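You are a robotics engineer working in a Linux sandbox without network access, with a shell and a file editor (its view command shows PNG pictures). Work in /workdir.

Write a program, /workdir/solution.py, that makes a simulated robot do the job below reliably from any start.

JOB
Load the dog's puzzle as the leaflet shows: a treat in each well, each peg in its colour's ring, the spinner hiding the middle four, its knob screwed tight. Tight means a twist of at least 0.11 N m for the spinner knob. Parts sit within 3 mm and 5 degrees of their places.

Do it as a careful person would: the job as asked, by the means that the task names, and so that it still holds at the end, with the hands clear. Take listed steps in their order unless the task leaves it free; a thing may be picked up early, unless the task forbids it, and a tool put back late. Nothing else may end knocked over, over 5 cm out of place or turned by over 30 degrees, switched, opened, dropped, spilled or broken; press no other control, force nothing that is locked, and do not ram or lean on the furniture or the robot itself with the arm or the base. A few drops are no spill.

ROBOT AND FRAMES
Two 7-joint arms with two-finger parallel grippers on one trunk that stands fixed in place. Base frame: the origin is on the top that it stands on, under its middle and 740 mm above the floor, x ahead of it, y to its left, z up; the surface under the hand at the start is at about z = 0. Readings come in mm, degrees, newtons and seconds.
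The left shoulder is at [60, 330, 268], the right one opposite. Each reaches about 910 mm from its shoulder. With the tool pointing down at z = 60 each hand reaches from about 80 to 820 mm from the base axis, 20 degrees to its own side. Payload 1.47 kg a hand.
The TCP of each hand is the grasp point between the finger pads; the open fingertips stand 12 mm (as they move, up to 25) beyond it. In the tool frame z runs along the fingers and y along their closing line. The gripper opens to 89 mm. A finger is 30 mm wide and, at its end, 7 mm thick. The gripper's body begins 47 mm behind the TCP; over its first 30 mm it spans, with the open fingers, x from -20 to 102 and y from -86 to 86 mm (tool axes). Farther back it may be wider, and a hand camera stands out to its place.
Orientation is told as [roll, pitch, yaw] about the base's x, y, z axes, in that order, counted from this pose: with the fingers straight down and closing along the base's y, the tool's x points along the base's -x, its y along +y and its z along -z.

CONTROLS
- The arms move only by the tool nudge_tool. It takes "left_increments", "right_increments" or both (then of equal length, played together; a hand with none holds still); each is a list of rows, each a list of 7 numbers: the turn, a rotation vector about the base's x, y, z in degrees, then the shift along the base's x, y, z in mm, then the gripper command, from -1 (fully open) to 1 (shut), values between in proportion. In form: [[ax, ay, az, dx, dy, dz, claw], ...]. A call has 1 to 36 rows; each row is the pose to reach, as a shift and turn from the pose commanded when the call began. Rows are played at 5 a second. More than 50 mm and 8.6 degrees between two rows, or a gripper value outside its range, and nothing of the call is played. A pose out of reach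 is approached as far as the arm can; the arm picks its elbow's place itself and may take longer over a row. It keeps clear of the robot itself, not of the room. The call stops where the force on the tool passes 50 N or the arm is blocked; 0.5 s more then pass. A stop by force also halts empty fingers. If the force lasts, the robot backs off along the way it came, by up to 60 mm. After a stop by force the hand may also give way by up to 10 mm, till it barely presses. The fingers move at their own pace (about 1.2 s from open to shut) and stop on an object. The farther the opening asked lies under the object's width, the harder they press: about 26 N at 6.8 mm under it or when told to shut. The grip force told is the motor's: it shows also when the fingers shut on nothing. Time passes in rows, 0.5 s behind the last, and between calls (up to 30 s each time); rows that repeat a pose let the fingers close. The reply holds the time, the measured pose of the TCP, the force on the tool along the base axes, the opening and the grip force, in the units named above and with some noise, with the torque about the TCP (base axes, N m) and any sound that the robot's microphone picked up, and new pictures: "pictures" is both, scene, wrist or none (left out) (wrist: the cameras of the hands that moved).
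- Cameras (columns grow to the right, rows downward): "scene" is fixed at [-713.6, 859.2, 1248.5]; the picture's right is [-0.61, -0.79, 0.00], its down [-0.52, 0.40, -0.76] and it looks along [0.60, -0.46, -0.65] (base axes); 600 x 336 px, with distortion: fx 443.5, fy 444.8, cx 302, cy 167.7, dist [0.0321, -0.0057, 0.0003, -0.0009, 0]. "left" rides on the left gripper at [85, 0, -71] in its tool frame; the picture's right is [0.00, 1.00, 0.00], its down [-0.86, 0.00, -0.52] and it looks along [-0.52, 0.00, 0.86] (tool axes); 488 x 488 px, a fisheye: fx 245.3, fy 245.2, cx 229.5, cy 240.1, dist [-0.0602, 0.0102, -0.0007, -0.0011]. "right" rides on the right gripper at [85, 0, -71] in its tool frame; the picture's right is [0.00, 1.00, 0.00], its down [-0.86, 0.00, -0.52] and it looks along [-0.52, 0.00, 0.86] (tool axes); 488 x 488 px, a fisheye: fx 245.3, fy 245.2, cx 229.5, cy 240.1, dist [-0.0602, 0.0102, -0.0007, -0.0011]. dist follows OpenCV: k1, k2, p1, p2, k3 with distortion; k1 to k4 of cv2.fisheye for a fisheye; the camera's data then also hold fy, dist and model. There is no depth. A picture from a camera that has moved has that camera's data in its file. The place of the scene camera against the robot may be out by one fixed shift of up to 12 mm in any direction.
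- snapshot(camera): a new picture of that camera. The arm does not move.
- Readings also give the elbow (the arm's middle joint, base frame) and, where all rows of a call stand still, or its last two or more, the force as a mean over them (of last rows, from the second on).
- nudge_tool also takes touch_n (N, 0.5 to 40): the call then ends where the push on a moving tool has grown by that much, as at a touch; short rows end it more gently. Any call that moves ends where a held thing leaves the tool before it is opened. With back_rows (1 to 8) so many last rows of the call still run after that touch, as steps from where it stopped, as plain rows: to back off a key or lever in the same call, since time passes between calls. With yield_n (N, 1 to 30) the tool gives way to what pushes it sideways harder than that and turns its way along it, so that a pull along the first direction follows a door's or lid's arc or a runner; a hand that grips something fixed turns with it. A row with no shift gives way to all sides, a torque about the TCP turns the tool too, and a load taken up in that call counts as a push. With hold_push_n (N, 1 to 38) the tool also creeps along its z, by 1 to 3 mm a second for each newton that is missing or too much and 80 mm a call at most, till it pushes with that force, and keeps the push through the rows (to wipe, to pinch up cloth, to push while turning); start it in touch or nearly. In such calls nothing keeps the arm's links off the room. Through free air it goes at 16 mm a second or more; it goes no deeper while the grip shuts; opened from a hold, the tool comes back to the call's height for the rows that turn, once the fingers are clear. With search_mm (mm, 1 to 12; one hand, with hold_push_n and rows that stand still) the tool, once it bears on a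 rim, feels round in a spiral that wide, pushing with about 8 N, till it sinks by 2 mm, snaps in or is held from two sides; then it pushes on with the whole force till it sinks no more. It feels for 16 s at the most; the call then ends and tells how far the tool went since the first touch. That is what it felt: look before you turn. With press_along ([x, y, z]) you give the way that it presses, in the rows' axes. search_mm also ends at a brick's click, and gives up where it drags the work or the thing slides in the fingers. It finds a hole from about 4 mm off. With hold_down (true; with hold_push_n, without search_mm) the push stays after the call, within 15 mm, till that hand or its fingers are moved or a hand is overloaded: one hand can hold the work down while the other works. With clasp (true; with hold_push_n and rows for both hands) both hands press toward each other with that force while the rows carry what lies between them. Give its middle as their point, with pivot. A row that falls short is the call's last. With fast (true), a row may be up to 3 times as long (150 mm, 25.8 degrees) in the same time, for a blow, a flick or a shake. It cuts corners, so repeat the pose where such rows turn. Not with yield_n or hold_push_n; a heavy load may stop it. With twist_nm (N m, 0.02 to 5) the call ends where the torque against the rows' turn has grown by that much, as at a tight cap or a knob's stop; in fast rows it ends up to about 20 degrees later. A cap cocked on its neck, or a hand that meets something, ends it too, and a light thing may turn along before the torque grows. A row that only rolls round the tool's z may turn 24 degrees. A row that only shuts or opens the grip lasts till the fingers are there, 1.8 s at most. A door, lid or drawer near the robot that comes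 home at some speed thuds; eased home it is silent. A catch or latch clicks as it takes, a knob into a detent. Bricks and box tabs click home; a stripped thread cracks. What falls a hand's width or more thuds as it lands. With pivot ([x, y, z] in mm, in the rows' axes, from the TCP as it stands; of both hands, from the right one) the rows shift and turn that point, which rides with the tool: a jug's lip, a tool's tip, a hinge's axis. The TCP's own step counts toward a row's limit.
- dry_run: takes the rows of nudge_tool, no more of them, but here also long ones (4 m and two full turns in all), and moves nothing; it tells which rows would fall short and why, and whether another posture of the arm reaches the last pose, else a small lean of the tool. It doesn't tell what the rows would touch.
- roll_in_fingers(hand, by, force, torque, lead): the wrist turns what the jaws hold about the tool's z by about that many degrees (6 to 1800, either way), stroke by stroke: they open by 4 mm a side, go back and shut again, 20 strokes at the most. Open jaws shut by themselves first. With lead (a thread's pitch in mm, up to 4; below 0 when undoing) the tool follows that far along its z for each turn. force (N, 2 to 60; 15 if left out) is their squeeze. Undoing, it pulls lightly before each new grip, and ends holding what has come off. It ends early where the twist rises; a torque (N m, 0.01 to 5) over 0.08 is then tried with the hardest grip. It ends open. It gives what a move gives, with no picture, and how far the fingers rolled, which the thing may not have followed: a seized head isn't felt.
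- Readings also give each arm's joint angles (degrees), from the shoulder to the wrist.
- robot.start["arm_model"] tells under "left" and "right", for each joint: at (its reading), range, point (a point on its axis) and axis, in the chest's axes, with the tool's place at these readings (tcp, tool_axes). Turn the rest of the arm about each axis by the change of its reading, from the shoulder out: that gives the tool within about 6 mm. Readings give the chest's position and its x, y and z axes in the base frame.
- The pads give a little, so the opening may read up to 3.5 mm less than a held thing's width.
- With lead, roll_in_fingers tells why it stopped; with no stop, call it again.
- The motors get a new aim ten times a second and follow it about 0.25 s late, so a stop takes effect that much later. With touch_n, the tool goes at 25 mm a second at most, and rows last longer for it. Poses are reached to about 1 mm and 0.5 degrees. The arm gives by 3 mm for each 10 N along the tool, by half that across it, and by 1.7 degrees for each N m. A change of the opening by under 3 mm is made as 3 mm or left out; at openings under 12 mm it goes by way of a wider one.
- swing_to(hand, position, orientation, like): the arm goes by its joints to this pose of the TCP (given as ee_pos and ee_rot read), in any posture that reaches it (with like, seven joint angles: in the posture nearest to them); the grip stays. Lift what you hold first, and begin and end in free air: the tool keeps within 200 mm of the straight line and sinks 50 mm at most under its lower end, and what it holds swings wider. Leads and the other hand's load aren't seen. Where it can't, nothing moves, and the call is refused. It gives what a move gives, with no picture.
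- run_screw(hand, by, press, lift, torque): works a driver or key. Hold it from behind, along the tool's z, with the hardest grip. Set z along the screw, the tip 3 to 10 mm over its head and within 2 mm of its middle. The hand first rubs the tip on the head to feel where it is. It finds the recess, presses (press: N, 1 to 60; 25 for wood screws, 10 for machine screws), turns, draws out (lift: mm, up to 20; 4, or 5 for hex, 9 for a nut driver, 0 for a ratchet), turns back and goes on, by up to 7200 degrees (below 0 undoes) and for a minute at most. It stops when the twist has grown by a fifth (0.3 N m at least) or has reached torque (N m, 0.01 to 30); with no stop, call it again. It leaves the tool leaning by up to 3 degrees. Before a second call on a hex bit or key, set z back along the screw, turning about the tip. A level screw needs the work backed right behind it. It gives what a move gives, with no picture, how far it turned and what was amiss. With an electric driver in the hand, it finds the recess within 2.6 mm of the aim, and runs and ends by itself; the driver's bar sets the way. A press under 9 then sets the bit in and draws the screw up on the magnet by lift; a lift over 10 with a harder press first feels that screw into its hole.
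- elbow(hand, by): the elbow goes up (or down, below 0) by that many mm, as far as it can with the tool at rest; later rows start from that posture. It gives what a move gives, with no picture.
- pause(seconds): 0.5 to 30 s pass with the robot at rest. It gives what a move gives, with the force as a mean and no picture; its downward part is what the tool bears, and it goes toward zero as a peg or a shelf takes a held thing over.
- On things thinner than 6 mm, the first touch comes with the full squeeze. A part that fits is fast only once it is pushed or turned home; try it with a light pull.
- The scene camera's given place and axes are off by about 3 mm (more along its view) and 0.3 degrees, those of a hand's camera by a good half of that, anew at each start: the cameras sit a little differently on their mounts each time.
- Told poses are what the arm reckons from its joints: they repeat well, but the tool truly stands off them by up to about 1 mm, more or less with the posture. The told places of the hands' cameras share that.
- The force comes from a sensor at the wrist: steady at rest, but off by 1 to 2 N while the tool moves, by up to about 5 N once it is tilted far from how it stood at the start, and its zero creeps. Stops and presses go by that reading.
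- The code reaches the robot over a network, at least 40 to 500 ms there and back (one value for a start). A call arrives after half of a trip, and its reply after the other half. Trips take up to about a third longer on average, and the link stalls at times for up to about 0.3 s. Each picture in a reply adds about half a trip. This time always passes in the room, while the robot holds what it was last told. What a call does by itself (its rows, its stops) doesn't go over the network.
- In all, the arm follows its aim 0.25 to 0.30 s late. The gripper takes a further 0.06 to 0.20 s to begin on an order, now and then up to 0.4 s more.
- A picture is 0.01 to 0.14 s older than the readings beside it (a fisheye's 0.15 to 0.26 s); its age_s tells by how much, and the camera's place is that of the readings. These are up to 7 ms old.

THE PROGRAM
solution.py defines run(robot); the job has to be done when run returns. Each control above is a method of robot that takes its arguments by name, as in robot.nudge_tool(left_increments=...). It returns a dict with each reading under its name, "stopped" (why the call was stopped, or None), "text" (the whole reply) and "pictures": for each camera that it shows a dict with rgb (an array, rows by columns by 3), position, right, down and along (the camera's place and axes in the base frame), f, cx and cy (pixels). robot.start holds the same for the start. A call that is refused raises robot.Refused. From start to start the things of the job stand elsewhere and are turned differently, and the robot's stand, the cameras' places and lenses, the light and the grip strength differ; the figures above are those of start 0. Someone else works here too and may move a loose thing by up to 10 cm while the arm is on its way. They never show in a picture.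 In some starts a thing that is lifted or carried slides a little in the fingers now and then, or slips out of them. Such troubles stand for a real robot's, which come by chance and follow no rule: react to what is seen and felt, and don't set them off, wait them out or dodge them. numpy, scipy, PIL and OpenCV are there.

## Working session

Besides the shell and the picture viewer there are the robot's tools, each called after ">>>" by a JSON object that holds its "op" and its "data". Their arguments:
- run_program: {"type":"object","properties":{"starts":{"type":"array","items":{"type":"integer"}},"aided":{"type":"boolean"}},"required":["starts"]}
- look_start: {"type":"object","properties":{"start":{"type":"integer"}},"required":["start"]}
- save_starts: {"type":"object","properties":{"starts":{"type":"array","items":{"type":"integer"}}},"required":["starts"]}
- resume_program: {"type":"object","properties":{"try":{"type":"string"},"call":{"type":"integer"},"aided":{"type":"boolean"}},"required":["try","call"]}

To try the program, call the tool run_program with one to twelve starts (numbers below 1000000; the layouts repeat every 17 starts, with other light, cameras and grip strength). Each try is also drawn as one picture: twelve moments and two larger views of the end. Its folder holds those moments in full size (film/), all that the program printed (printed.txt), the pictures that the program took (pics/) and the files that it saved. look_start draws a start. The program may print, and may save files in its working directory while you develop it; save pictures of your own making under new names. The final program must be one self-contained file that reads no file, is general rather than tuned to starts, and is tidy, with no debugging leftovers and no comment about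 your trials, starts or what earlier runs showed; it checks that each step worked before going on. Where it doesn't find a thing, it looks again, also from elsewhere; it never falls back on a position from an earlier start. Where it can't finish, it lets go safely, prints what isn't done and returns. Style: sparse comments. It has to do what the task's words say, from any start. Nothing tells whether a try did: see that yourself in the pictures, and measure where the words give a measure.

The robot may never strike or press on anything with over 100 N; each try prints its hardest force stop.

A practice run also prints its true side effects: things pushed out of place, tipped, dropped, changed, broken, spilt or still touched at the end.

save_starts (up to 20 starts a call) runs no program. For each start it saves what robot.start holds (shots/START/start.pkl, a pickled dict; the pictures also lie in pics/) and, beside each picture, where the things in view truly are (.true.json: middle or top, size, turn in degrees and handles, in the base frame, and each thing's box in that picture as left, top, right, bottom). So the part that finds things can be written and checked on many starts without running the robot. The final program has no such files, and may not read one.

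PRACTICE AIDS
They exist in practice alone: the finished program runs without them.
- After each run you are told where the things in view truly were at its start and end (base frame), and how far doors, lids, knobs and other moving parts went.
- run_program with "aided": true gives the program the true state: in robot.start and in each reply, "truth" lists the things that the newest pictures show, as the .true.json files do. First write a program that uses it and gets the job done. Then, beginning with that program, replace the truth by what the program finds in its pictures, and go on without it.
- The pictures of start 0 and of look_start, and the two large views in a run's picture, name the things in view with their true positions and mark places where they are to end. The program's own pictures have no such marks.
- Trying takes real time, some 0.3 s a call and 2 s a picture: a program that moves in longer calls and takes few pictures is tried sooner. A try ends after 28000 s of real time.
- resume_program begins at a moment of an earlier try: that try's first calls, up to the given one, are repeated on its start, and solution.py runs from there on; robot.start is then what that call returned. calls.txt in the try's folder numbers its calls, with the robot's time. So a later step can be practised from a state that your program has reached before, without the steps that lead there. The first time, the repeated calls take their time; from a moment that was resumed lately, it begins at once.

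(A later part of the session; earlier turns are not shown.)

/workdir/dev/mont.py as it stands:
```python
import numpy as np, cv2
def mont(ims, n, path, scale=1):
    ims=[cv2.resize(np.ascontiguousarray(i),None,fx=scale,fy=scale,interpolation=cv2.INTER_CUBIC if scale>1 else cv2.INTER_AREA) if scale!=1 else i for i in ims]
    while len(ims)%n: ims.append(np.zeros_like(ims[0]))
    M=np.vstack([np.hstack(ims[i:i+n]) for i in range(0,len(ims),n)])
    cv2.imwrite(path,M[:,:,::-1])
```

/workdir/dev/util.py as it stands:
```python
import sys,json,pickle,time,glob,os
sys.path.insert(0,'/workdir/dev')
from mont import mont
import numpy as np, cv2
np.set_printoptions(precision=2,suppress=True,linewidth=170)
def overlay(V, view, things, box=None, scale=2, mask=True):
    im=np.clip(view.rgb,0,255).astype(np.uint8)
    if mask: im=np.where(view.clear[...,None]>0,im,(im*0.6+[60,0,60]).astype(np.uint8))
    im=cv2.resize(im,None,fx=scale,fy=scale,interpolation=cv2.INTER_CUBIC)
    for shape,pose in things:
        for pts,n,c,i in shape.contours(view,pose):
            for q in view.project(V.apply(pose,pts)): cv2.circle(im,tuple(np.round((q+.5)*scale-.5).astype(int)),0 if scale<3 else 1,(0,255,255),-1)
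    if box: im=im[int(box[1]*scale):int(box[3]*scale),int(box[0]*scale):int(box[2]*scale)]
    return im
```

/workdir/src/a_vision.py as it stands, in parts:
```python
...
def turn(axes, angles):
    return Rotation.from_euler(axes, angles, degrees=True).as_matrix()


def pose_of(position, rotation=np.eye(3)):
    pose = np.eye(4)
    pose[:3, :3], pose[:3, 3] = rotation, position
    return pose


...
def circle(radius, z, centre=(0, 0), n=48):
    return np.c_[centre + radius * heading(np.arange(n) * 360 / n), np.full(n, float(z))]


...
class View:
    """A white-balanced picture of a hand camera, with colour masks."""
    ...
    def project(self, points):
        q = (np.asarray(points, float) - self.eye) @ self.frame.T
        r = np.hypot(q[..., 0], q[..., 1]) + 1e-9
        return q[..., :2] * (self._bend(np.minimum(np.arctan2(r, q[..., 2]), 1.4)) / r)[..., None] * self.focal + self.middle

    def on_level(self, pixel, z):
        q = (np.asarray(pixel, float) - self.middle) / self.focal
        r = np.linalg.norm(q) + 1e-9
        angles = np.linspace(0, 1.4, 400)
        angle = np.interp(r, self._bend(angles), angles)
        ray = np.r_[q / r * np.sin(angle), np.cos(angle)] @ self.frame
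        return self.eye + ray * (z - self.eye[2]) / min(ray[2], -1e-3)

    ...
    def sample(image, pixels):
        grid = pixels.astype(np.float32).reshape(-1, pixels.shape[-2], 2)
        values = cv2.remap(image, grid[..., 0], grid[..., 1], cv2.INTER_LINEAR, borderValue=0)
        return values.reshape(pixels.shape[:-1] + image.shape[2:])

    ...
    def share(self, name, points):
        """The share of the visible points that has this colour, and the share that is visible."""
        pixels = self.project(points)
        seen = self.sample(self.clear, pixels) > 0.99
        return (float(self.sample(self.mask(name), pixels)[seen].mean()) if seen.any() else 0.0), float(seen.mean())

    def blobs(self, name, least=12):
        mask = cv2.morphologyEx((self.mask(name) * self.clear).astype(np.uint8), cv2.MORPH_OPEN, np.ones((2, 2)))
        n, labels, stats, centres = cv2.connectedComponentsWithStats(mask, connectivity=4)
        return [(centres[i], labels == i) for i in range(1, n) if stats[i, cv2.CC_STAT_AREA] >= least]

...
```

```bash
cd /workdir; sed -i "/'.' \* 2500/d" src/z_debug.py; cut -c1-210 runs/005_start9/printed.txt | grep -v '^\.\.\.' | tail -32; cat > dev/t8.py <<'EOF'
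from util import *
sys.path.insert(0,'src'); import a_vision as V
for s in (5,16,1):
    D=pickle.load(open(f'shots/{s}/start.pkl','rb')); h='left'
    v=V.View(D['pictures'][h],np.zeros(6),V.pose_of(D[h+'_ee_pos'],V.turn('xyz',D[h+'_ee_rot'])@V.TOOL_DOWN),D[h+'_opening'])
    n=0
    for c,blob in v.blobs('filling'):
        xy=v.on_level(c,20)[:2]
        if not(150<xy[0]<330 and 200<xy[1]<500) or n>2: continue
        n+=1
        size=cv2.contourArea(v.project(V.circle(7.1,20,xy)).astype(np.float32))
        core,rim,ar=V.circle(2.5,20,xy),V.circle(10,20,xy),V.circle(26,12,xy)
        print(s,xy,blob.sum()/size,[np.median(v.sample(v.hue,v.project(l))) for l in(core,rim)],v.share('biscuit',rim),v.share('biscuit',ar))
EOF
python3 dev/t8.py
```

```text
   fit refine board [334.34 -15.25  -1.17] yaw 84.8 lean 0.0 d[-0.14  1.73 -1.17] m0.99
#13 t25.5 r travel<park<clear_way<survey  p[320.6, -450.9, 260.0] r[0.1, 0.0, -44.8] F[0.0, 0.1, -0.1] T0.0 w88.8/0.1 J3=-33.6 
#14 t27.0 l travel<survey  p[299.8, 519.0, 259.9] r[0.1, -0.2, 58.2] F[0.1, -0.2, 0.0] T0.0 w88.8/0.0 J3=-33.5 
   fit refine board [334.34 -15.24   0.  ] yaw 84.8 lean 0.0 d[0. 0. 0.] m0.00
#16 t31.8 l travel<calibrate<pick<put_treat  p[358.8, -20.4, 190.0] r[0.1, 0.0, -11.1] F[0.1, -0.1, 0.2] T0.0 w88.8/0.0 J3=0.0 
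   fit refine board [333.87 -16.89  -0.27] yaw 84.8 lean 0.1 d[-0.47 -1.65 -0.27] m1.00
#18 t35.2 l travel<calibrate<pick<put_treat  p[350.8, 2.1, 145.2] r[0.1, 0.3, 48.2] F[0.0, -0.1, 0.1] T0.01 w88.8/0.1 J3=0.4 
   fit refine board [334.9  -15.02  -0.18] yaw 84.7 lean 0.1 d[ 1.04  1.82 -0.18] m1.00
#20 t38.8 l travel<calibrate<pick<put_treat  p[322.6, 7.3, 145.1] r[-0.3, -0.1, 118.3] F[-0.2, -0.3, -0.2] T-0.01 w88.8/0.1 J3=4.0 
   fit refine board [333.69 -12.38   0.04] yaw 84.7 lean 0.1 d[-1.15  2.65  0.04] m0.99
#22 t42.4 l travel<calibrate<pick<put_treat  p[308.9, -16.2, 144.8] r[0.0, 0.0, -171.4] F[0.2, -0.3, 0.2] T0.0 w88.8/0.0 J3=8.5 
   fit refine board [330.92 -13.18  -0.23] yaw 84.8 lean 0.1 d[-2.75 -0.72 -0.23] m1.00
   calibrate (array([ 1.36, -0.63, -0.79,  0.15,  0.13,  0.01]), np.float64(0.9861386138613861))
#25 t50.8 l travel<approach<pick<put_treat  p[402.2, 98.8, 144.5] r[0.2, 0.0, 6.1] F[0.1, -0.4, -0.1] T0.01 w50.1/0.1 J3=-5.5 
Traceback (most recent call last):
  File "solution.py", line 976, in run
    try: _run0(rec)
         ~~~~~^^^^^
  File "solution.py", line 938, in run
    Puzzle(robot).work()
    ~~~~~~~~~~~~~~~~~~^^
  File "solution.py", line 928, in work
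    self.put_treat(well)
    ~~~~~~~~~~~~~~^^^^^^
  File "solution.py", line 879, in put_treat
    arm, held = self.pick('treat', self.site(well, 0))
                ~~~~~~~~~^^^^^^^^^^^^^^^^^^^^^^^^^^^^^
  File "solution.py", line 765, in pick
    raise Trouble('not where it was')
<run_path>.Trouble: not where it was


5 [227.81 411.49] 0.6547173257726538 [np.float32(16.765047), np.float32(27.768303)] (0.6086222529411316, 1.0) (0.0, 1.0)
5 [218.89 465.76] 0.8044642244885795 [np.float32(15.948711), np.float32(26.016142)] (0.5160929560661316, 1.0) (0.0, 1.0)
5 [244.41 355.96] 0.5999635936115143 [np.float32(14.835098), np.float32(27.787382)] (0.65936279296875, 1.0) (0.0, 1.0)
16 [191.57 299.53] 0.6361517034546041 [np.float32(15.556124), np.float32(28.193626)] (0.6435546875, 0.6041666666666666) (0.0, 0.6041666666666666)
16 [217.05 351.79] 0.6488130855080538 [np.float32(15.8172655), np.float32(28.554325)] (0.5995076298713684, 1.0) (0.0, 0.8541666666666666)
16 [245.07 278.08] 0.6737086681925948 [np.float32(13.889244), np.float32(28.58471)] (0.7095744013786316, 1.0) (0.0, 1.0)
1 [181.36 231.68] 0.7852904635227392 [np.float32(11.750125), np.float32(28.302725)] (0.90625, 1.0) (0.0, 1.0)
1 [182.83 292.41] 0.7024828020525888 [np.float32(12.958693), np.float32(28.78907)] (0.76043701171875, 1.0) (0.0, 1.0)
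1 [176.67 350.92] 0.7755409505854828 [np.float32(14.32007), np.float32(27.842758)] (0.6684163212776184, 1.0) (0.0, 1.0)
```

```bash
cd /workdir && wc -l src/*.py && cat src/a_vision.py
```

```text
  417 src/a_vision.py
  162 src/b_arm.py
  359 src/c_task.py
   45 src/z_debug.py
  983 total
"""Loads the dog puzzle in the leaflet's order: middle treats, spinner, knob, corner treats, pegs."""
import itertools

import cv2
import numpy as np
from scipy.spatial.transform import Rotation

# Lengths are in mm and angles in degrees. A pose is a 4 x 4 matrix; a part's origin is the middle of its foot.
BOARD_HALF = np.array([155.0, 95.0])
BOARD_TOP, LEDGE, PIT_FLOOR, POST_SHOULDER, POST_TOP = 36.0, 26.0, 7.0, 65.0, 77.0
TRAY_FLOOR = 4.0
SIGNS = np.array([(1, 1), (-1, 1), (-1, -1), (1, -1)])
MIDDLE_WELLS = SIGNS * 32.9
CORNER_WELLS = SIGNS * np.array([113.0, 52.0])
COLOURS = ('blue', 'green', 'yellow', 'red')
TABLE_RGB = np.array([112.0, 118.0, 126.0])
TOOL_DOWN = np.diag([-1.0, 1.0, -1.0])


def turn(axes, angles):
    return Rotation.from_euler(axes, angles, degrees=True).as_matrix()


def pose_of(position, rotation=np.eye(3)):
    pose = np.eye(4)
    pose[:3, :3], pose[:3, 3] = rotation, position
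    return pose


def upright(xy, z, yaw=0.0):
    return pose_of([xy[0], xy[1], z], turn('z', yaw))


def apply(pose, points):
    return np.asarray(points, float) @ pose[:3, :3].T + pose[:3, 3]


def yaw_of(pose):
    return np.degrees(np.arctan2(pose[1, 0], pose[0, 0]))


def lean_of(pose):
    return np.degrees(np.arccos(np.clip(pose[2, 2], -1, 1)))


def heading(angle):
    return np.stack([np.cos(np.radians(angle)), np.sin(np.radians(angle))], -1)


def wrap(angle, period=360.0):
    return (angle + period / 2) % period - period / 2


def apart(a, b):
    return float(np.hypot(a[0] - b[0], a[1] - b[1]))


def circle(radius, z, centre=(0, 0), n=48):
    return np.c_[centre + radius * heading(np.arange(n) * 360 / n), np.full(n, float(z))]


def lathe(profile, centre=(0, 0), n=48):
    return np.vstack([circle(r, z, centre, n) for r, z in profile])


def fingertip(opening):
    """How far the fingertips stand beyond the TCP; they swing on links."""
    return np.sqrt(55.0 ** 2 - (opening / 2 - 9.0) ** 2) - 30.0


class View:
    """A white-balanced picture of a hand camera, with colour masks."""

    def __init__(self, picture, mount, tool, opening):
        u, _, vt = np.linalg.svd(np.array([picture['right'], picture['down'], picture['along']], float))
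        self.axes, self.told_eye = u @ vt, np.array(picture['position'], float)
        self.focal = np.array([picture['f'], picture['fy']])
        self.middle = np.array([picture['cx'], picture['cy']])
        self.dist = np.array(picture['dist'], float)
        self.tool, self.opening = tool, opening
        self.set_mount(mount)
        rgb = cv2.GaussianBlur(picture['rgb'].astype(np.float32), (0, 0), 0.7)
        self.clear = self._clear_of_gripper(rgb.shape[:2])
        self.rgb = rgb * (TABLE_RGB / self._table_colour(rgb)).astype(np.float32)
        self.hue, self.sat, self.val = cv2.split(cv2.cvtColor(self.rgb, cv2.COLOR_RGB2HSV))
        self.hue = wrap(self.hue - 150) + 150
        self.masks = {}

    def set_mount(self, mount):
        self.eye = self.told_eye + mount[:3] @ self.axes
        self.frame = Rotation.from_rotvec(mount[3:], degrees=True).as_matrix().T @ self.axes

    def _bend(self, angle):
        a2, k = angle * angle, self.dist
        return angle * (1 + a2 * (k[0] + a2 * (k[1] + a2 * (k[2] + a2 * k[3]))))

    def project(self, points):
        q = (np.asarray(points, float) - self.eye) @ self.frame.T
        r = np.hypot(q[..., 0], q[..., 1]) + 1e-9
        return q[..., :2] * (self._bend(np.minimum(np.arctan2(r, q[..., 2]), 1.4)) / r)[..., None] * self.focal + self.middle

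    def on_level(self, pixel, z):
        q = (np.asarray(pixel, float) - self.middle) / self.focal
        r = np.linalg.norm(q) + 1e-9
        angles = np.linspace(0, 1.4, 400)
        angle = np.interp(r, self._bend(angles), angles)
        ray = np.r_[q / r * np.sin(angle), np.cos(angle)] @ self.frame
        return self.eye + ray * (z - self.eye[2]) / min(ray[2], -1e-3)

    def _clear_of_gripper(self, size):
        rows, cols = np.indices(size)
        radius = np.hypot(cols - size[1] / 2, rows - size[0] / 2)
        clear = ((radius < 236) & (rows > 2) & (rows < self.middle[1] + 128)).astype(np.uint8)
        inner, tip = self.opening / 2 - 1.0, fingertip(self.opening)
        for side in (-1, 1):
            for block in ([(15.5, inner, inner + 10, tip + 1), (17, inner, inner + 16, tip - 40)],
                          [(19, inner + 4, inner + 26, tip - 28), (20, inner, inner + 46, -47)]):
                corners = [(sx * x, side * y, z) for x, y0, y1, z in block for y in (y0, y1) for sx in (-1, 1)]
                hull = cv2.convexHull(self.project(apply(self.tool, corners)).round().astype(np.int32))
                cv2.fillConvexPoly(clear, hull, 0)
        return clear.astype(np.float32)

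    def _table_colour(self, rgb):
        x, y = np.meshgrid(np.arange(90, 540, 8.0), np.arange(-450, 450, 8.0) + self.eye[1] * 0.7)
        pixels = self.project(np.stack([x, y, 0 * x], -1))
        colours = self.sample(rgb, pixels)[self.sample(self.clear, pixels) > 0.99]
        red, green, blue = colours.T
        grey = colours[(red < 1.18 * blue) & (red > 0.62 * blue) & (abs(2 * green - red - blue) < 0.2 * green) & (green > 45)]
        if len(grey) < 20:
            return TABLE_RGB
        return np.median(grey[grey[:, 1] <= np.percentile(grey[:, 1], 85)], 0)

    @staticmethod
    def sample(image, pixels):
        grid = pixels.astype(np.float32).reshape(-1, pixels.shape[-2], 2)
        values = cv2.remap(image, grid[..., 0], grid[..., 1], cv2.INTER_LINEAR, borderValue=0)
        return values.reshape(pixels.shape[:-1] + image.shape[2:])

    def mask(self, name):
        if name not in self.masks:
            self.masks[name] = self._classify(name).astype(np.float32)
        return self.masks[name]

    def _classify(self, name):
        def band(hue, sat, val=(35, 999)):
            return np.logical_and.reduce([(c > lo) & (c < hi) for c, (lo, hi) in
                                          ((self.hue, hue), (self.sat, sat), (self.val, val))])
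        if name == 'wood':
            woody = band((24, 38), (0.28, 0.59), (100, 999))
            return woody & (self.val > 0.72 * (np.percentile(self.val[woody], 65) if woody.any() else 0))
        if name == 'table':
            return (self.rgb[..., 2] > 0.93 * self.rgb[..., 0]) & (self.sat < 0.3) & (self.val > 45)
        if name == 'dark':
            ground = cv2.resize(self.val, None, fx=0.25, fy=0.25, interpolation=cv2.INTER_AREA)
            ground = cv2.blur(cv2.morphologyEx(np.minimum(ground, 135), cv2.MORPH_CLOSE, np.ones((25, 25))), (5, 5))
            ground = cv2.resize(ground, self.val.shape[::-1])
            return (self.val < 0.7 * ground) & (self.sat < 0.34) | (self.val < 32)
        return band(*{'red': ((-20, 15), (0.4, 2)), 'orange': ((12, 28), (0.58, 2)), 'yellow': ((36.5, 60), (0.5, 2)),
                      'green': ((75, 160), (0.24, 2)), 'blue': ((195, 235), (0.38, 2)),
                      'filling': ((-20, 22), (0.27, 0.75), (30, 185)), 'biscuit': ((-20, 44), (0.33, 2), (25, 999))}[name])

    def share(self, name, points):
        """The share of the visible points that has this colour, and the share that is visible."""
        pixels = self.project(points)
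        seen = self.sample(self.clear, pixels) > 0.99
        return (float(self.sample(self.mask(name), pixels)[seen].mean()) if seen.any() else 0.0), float(seen.mean())

    def blobs(self, name, least=12):
        mask = cv2.morphologyEx((self.mask(name) * self.clear).astype(np.uint8), cv2.MORPH_OPEN, np.ones((2, 2)))
        n, labels, stats, centres = cv2.connectedComponentsWithStats(mask, connectivity=4)
        return [(centres[i], labels == i) for i in range(1, n) if stats[i, cv2.CC_STAT_AREA] >= least]

    def cover(self, things, grow=0):
        """The pixels that these (shape, pose) pairs take up."""
        mask = np.zeros(self.clear.shape, np.uint8)
        for shape, pose in things:
            for lump in shape.lumps:
                hull = cv2.convexHull((self.project(apply(pose, lump)) * 16).round().astype(np.int32))
                cv2.fillConvexPoly(mask, hull, 1, shift=4)
        return cv2.dilate(mask, np.ones((2 * grow + 1,) * 2, np.uint8)) if grow else mask


class Shape:
    """Convex lumps whose outline has one colour, and flat marks: (points, colour, whether it lies inside)."""

    def __init__(self, lumps=(), colour=None, marks=()):
        self.lumps, self.colour, self.marks = lumps, colour, marks
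        self.height = max([lump[:, 2].max() for lump in lumps], default=0.0)

    def contours(self, view, pose):
        """Yields model points on visible edges, with their outward normals in the picture."""
        pixels = [view.project(apply(pose, lump)).astype(np.float32) for lump in self.lumps]
        orders = [cv2.convexHull(p, returnPoints=False).ravel() for p in pixels]
        for i, (lump, order) in enumerate(zip(self.lumps, orders)):
            loop = self._even(view, pose, lump[order])
            at, normals = self._normals(view, pose, loop)
            free = np.ones(len(loop), bool)
            for j in set(range(len(orders))) - {i}:
                hull = pixels[j][orders[j]]
                free &= [cv2.pointPolygonTest(hull, (float(x), float(y)), False) < 0 for x, y in at + 1.5 * normals]
            yield loop[free], normals[free], self.colour, True
        for loop, colour, inside in self.marks:
            yield loop, self._normals(view, pose, loop)[1], colour, inside

    @staticmethod
    def _even(view, pose, loop):
        loop = np.vstack([loop, loop[:1]])
        run = np.r_[0, np.cumsum(np.linalg.norm(np.diff(view.project(apply(pose, loop)), axis=0), axis=1))]
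        steps = np.linspace(0, run[-1], int(np.clip(run[-1] / 3, 16, 80)), endpoint=False)
        return np.stack([np.interp(steps, run, column) for column in loop.T], 1)

    @staticmethod
    def _normals(view, pose, loop):
        at = view.project(apply(pose, loop))
        along = np.roll(at, -1, 0) - np.roll(at, 1, 0)
        normals = np.stack([along[:, 1], -along[:, 0]], 1) / (np.linalg.norm(along, axis=1, keepdims=True) + 1e-9)
        return at, normals * np.sign(np.sum(normals * (at - at.mean(0))))


def board_shape(middle_open):
    corners = SIGNS * BOARD_HALF
    outline = np.vstack([np.linspace(a, b, 30, endpoint=False) for a, b in zip(corners, np.roll(corners, -1, 0))])
    marks = [(np.c_[outline, np.full(len(outline), BOARD_TOP)], 'wood', True)]
    marks += [(circle(31.75, BOARD_TOP, c, 60), 'wood', False) for c in CORNER_WELLS]
    marks += [(circle(22.25, BOARD_TOP, c), 'wood', False) for c in MIDDLE_WELLS if middle_open]
    return Shape(marks=marks)


PEG_LUMPS = [lathe([(22, 0), (22.8, 1.2), (22.8, 15), (20, 18)]), lathe([(10.5, 18), (10.5, 34)]),
             lathe([(10.5, 32), (14.8, 36), (14.8, 47), (11, 51)])]
SHAPES = {colour: Shape(PEG_LUMPS, colour) for colour in COLOURS}
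SHAPES['treat'] = Shape([lathe([(11, 0), (13, 2), (13, 13.5), (11, 16)])], 'biscuit',
                        [(circle(7.1, 16, n=32), 'filling', True)])
SHAPES['spinner'] = Shape([lathe([(26, 0), (26, 6)], c) for c in MIDDLE_WELLS] +
                          [lathe([(28, 0), (28, 6.5)]), lathe([(15.8, 6), (15.8, 26.5), (14.5, 27.5)])], 'orange')
SHAPES['knob'] = Shape([lathe([(14, 0), (14, 18), (13.5, 19)])] +
                       [lathe([(4.5, 0.5), (4.5, 14), (2, 17)], 11.6 * heading(45 * k), 16) for k in range(8)], 'dark')
SYMMETRY = {'spinner': 90, 'knob': 45}
POST = Shape([lathe([(6, BOARD_TOP), (6, POST_SHOULDER), (4, POST_TOP)], n=12)])


def find_edges(view, shape, pose, reach, hidden):
    """Model points, the edge pixel found near each, its normal, and how many points were in sight."""
    steps = np.arange(-reach - 2.5, reach + 2.6, 0.5)
    found, sought = [(np.zeros((0, 3)), np.zeros((0, 2)), np.zeros((0, 2)))], 0
    for points, normals, colour, inside in shape.contours(view, pose):
        if not len(points):
            continue
        at = view.project(apply(pose, points))
        line = at[:, None] + steps[None, :, None] * normals[:, None]
        rgb, mask = view.sample(view.rgb, line), view.sample(view.mask(colour), line)
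        clear = view.sample(view.clear * (1 - hidden), line) > 0.99
        slope = np.linalg.norm(rgb[:, 6:-4] - rgb[:, 4:-6], axis=-1)
        slope = cv2.GaussianBlur(slope, (5, 1), 1.0)
        near, far = (mask[:, :-10], mask[:, 10:]) if inside else (mask[:, 10:], mask[:, :-10])
        score = slope * (0.05 + near) * (1.2 - far) * (clear[:, :-10] & clear[:, 10:])
        rows, best = np.arange(len(at)), score.argmax(1)
        good = score[rows, best] > 2.0
        for _ in range(3):
            best = np.clip(best, 1, slope.shape[1] - 2)
            best = best + np.stack([slope[rows, best + d] for d in (-1, 0, 1)]).argmax(0) - 1
        good &= (best > 0) & (best < slope.shape[1] - 1)
        best = np.clip(best, 1, slope.shape[1] - 2)
        a, b, c = (slope[rows, best + d] for d in (-1, 0, 1))
        shift = steps[best + 5] + 0.5 * np.clip((a - c) / (2 * np.minimum(a - 2 * b + c, -1e-6)), -1, 1)
        sight = clear[:, len(steps) // 2 - 5] & clear[:, len(steps) // 2 + 5]
        good &= sight
        sought += int(sight.sum())
        found.append((points[good], (at + shift[:, None] * normals)[good], normals[good]))
    return *(np.vstack(part) for part in zip(*found)), sought


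def edge_misses(view, pose, edges):
    return np.sum((view.project(apply(pose, edges[0])) - edges[1]) * edges[2], axis=1)


def solve(misses, x, spread, scale, weights=1.0):
    """Robust least squares; each unknown is drawn toward zero according to its spread."""
    for _ in range(4):
        r = misses(x)
        jacobian = np.stack([(misses(x + 1e-3 * e) - r) / 1e-3 for e in np.eye(len(x))], 1)
        weighted = jacobian.T * (weights / (1 + (r / scale) ** 2))
        x = x - np.linalg.solve(weighted @ jacobian + np.diag(spread ** -2.0), weighted @ r + x / spread ** 2)
    return x


def moved(pose, step, frame=np.eye(3), pivot=(0, 0, 0)):
    """The pose shifted by step[:3] and turned by step[3:] about its own point pivot, in the axes of frame."""
    centre = apply(pose, pivot)
    rotation = Rotation.from_rotvec(frame @ step[3:], degrees=True).as_matrix()
    return pose_of(centre - rotation @ centre + frame @ step[:3], rotation) @ pose


def fit(shape, pose, views, spread, reaches=(8, 5, 3, 2), others=(), frame=np.eye(3), pivot=(0, 0, 0), focus=None):
    """Draws a shape onto the pictures' edges. Gives its pose and the share of its visible outline that matched."""
    spread, step = np.maximum(np.array(spread, float), 1e-3), np.zeros(6)
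    hidden = [view.cover(others, 3) for view in views]
    for reach in reaches:
        edges = [find_edges(v, shape, moved(pose, step, frame, pivot), reach, h) for v, h in zip(views, hidden)]
        points = np.vstack([e[0] for e in edges])
        if len(points) < 10:
            return pose, 0.0

        def misses(x):
            at = moved(pose, x, frame, pivot)
            return np.concatenate([edge_misses(v, at, e) for v, e in zip(views, edges)])
        weights = 1.0 if focus is None else 0.1 + 1 / (1 + (np.linalg.norm(points[:, :2] - focus, axis=1) / 70) ** 4)
        step = solve(misses, step, spread, 0.3 * reach, weights)
    return moved(pose, step, frame, pivot), float(np.sum(abs(misses(step)) < 1.2) / max(sum(e[3] for e in edges), 25))


def spot_board(view, middle_open, others=()):
    """Finds the board anywhere in a picture, from pairs of its coloured rings. Gives its pose or None."""
    cell = 3.0
    x, y = np.meshgrid(np.arange(0, 720, cell), np.arange(-650, 650, cell))
    pixels = view.project(np.stack([x, y, np.full(x.shape, BOARD_TOP)], -1))
    radius = np.hypot(*np.meshgrid(*[np.arange(-14, 15) * cell] * 2))
    band, rim = ((abs(radius - r) < w).astype(np.float32) for r, w in ((28.5, 2.5), (37.5, 3)))
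    wood = cv2.filter2D(view.sample(view.mask('wood') * view.clear, pixels), -1, rim / rim.sum())
    rings = []
    for colour in COLOURS:
        score = cv2.filter2D(view.sample(view.mask(colour) * view.clear, pixels), -1, band / band.sum()) * wood
        best = np.unravel_index(score.argmax(), score.shape)
        if score[best] > 0.1:
            rings.append(np.array([x[best], y[best]]))
    face = np.array([(a, b, BOARD_TOP) for a in range(-140, 141, 20) for b in (-88, -70, 0, 70, 88) if abs(a) < 80 or abs(b) != 70])
    guesses = []
    for (a, b), (p, q) in itertools.product(itertools.combinations(rings, 2), itertools.permutations(CORNER_WELLS, 2)):
        if abs(apart(a, b) - apart(p, q)) < 10 and p[0] > 0:
            yaw = np.degrees(np.arctan2(*(b - a)[::-1]) - np.arctan2(*(q - p)[::-1]))
            pose = upright((a + b) / 2 - turn('z', yaw)[:2, :2] @ (p + q) / 2, 0, yaw)
            guesses.append((np.prod(view.share('wood', apply(pose, face))), pose))
    for _, pose in sorted(guesses, key=lambda guess: -guess[0])[:2]:
        pose, match = fit(board_shape(middle_open), pose, [view], (20, 20, 1, 0, 0, 10), others=others)
        if match > 0.55:
            return upright(pose[:2, 3], 0, yaw_of(pose))
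    return None


def ring_colours(views, board):
    """The colour of the ring round each corner well."""
    shares = np.array([[sum(np.prod(v.share(colour, apply(board, circle(28.5, BOARD_TOP, well)))) for v in views)
                        for colour in COLOURS] for well in CORNER_WELLS])
    order = max(itertools.permutations(range(4)), key=lambda order: shares[range(4), order].sum())
    return [COLOURS[i] for i in order]


def calibrate(views, board, middle_open):
    """How the camera truly sits on its hand, from views of the board at different turns."""
    shape, nothing = board_shape(middle_open), np.zeros(views[0].clear.shape)
    spread = np.r_[2, 2, 2, 0.3, 0.3, 0.3, 9, 9, 3, np.full(3 * len(views), 0.04)]

    def poses(x):
        for view, slack in zip(views, x[9:].reshape(-1, 3)):
            view.set_mount(x[:6])
            yield view, moved(board, np.r_[slack + [x[6], x[7], 0], 0, 0, x[8]])
    x = np.zeros(len(spread))
    for reach in (10, 6, 3, 2):
        edges = [find_edges(view, shape, pose, reach, nothing) for view, pose in poses(x)]
        x = solve(lambda y: np.concatenate([edge_misses(*vp, e) for vp, e in zip(poses(y), edges)]), x, spread, 0.3 * reach)
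    misses = [abs(edge_misses(*vp, e)) < 1 for vp, e in zip(poses(x), edges)]
    return x[:6], min(m.sum() / max(e[3], 50) for m, e in zip(misses, edges))


def on_board(board, xy, margin=0.0):
    return bool(np.all(abs(apply(np.linalg.inv(board), [xy[0], xy[1], 0])[:2]) < BOARD_HALF + margin))


def in_workspace(xy):
    return 30 < xy[0] < 700 and abs(xy[1]) < 760


def spot_treats(view, board):
    """Poses of the treats that lie flat: in a well, on the board, or else at about the tray's height."""
    wells = [] if board is None else apply(board, np.c_[np.vstack([MIDDLE_WELLS, CORNER_WELLS]), np.zeros(8)])
    found = []
    for centre, blob in view.blobs('filling'):
        floor = TRAY_FLOOR
        if any(apart(view.on_level(centre, PIT_FLOOR + 16), well) < 6 for well in wells):
            floor = PIT_FLOOR
        elif board is not None and on_board(board, view.on_level(centre, BOARD_TOP + 16)):
            floor = BOARD_TOP
        xy = view.on_level(centre, floor + 16)[:2]
        size = cv2.contourArea(view.project(circle(7.1, floor + 16, xy)).astype(np.float32))
        if not in_workspace(xy) or not 0.3 < blob.sum() / max(size, 1) < 1.7:
            continue
        core, rim, around = circle(2.5, floor + 16, xy), circle(10, floor + 16, xy), circle(26, floor + 8, xy)
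        hues = [np.median(view.sample(view.hue, view.project(loop))) for loop in (core, rim)]
        alone = floor != TRAY_FLOOR or view.share('biscuit', around)[0] < 0.4 and (xy[0] < 480 or view.share('table', around)[0] > 0.5)
        if alone and hues[0] < 20 and max(23, hues[0] + 7) < hues[1] < 40 and view.share('biscuit', rim)[0] > 0.8:
            found.append(upright(xy, floor))
    return found


def spot_part(view, kind):
    """Poses at which a peg, the knob or the spinner seems to stand on the table, the likeliest last."""
    shape, found = SHAPES[kind], []
    period = SYMMETRY.get(kind)
    for centre, blob in view.blobs(shape.colour, 40):
        xy = view.on_level(centre, 7 if kind == 'spinner' else 0.42 * shape.height)[:2]
        if not in_workspace(xy):
            continue

        def seen(pose):
            return view.cover([(shape, pose)]) * view.clear > 0

        def overlap(pose):
            cover = seen(pose)
            return np.sum(cover & blob) / np.sum(cover | blob)
        if not 0.55 < blob.sum() / max(seen(upright(xy, 0)).sum(), 1) < 1.6:
            continue
        pose = max((upright(xy, 0, yaw) for yaw in (np.arange(0, period, period / 9) if period else [0])), key=overlap)
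        pose, match = fit(shape, pose, [view], (15, 15, 0, 0, 0, 20 if period else 0))
        around = (view.cover([(shape, pose)], 7) - view.cover([(shape, pose)], 3)) * view.clear
        if match > 0.55 and overlap(pose) > 0.68 and np.sum(around * view.mask('table')) > 0.35 * around.sum():
            found.append((match * overlap(pose), pose))
    return [pose for _, pose in sorted(found, key=lambda entry: entry[0])]
```

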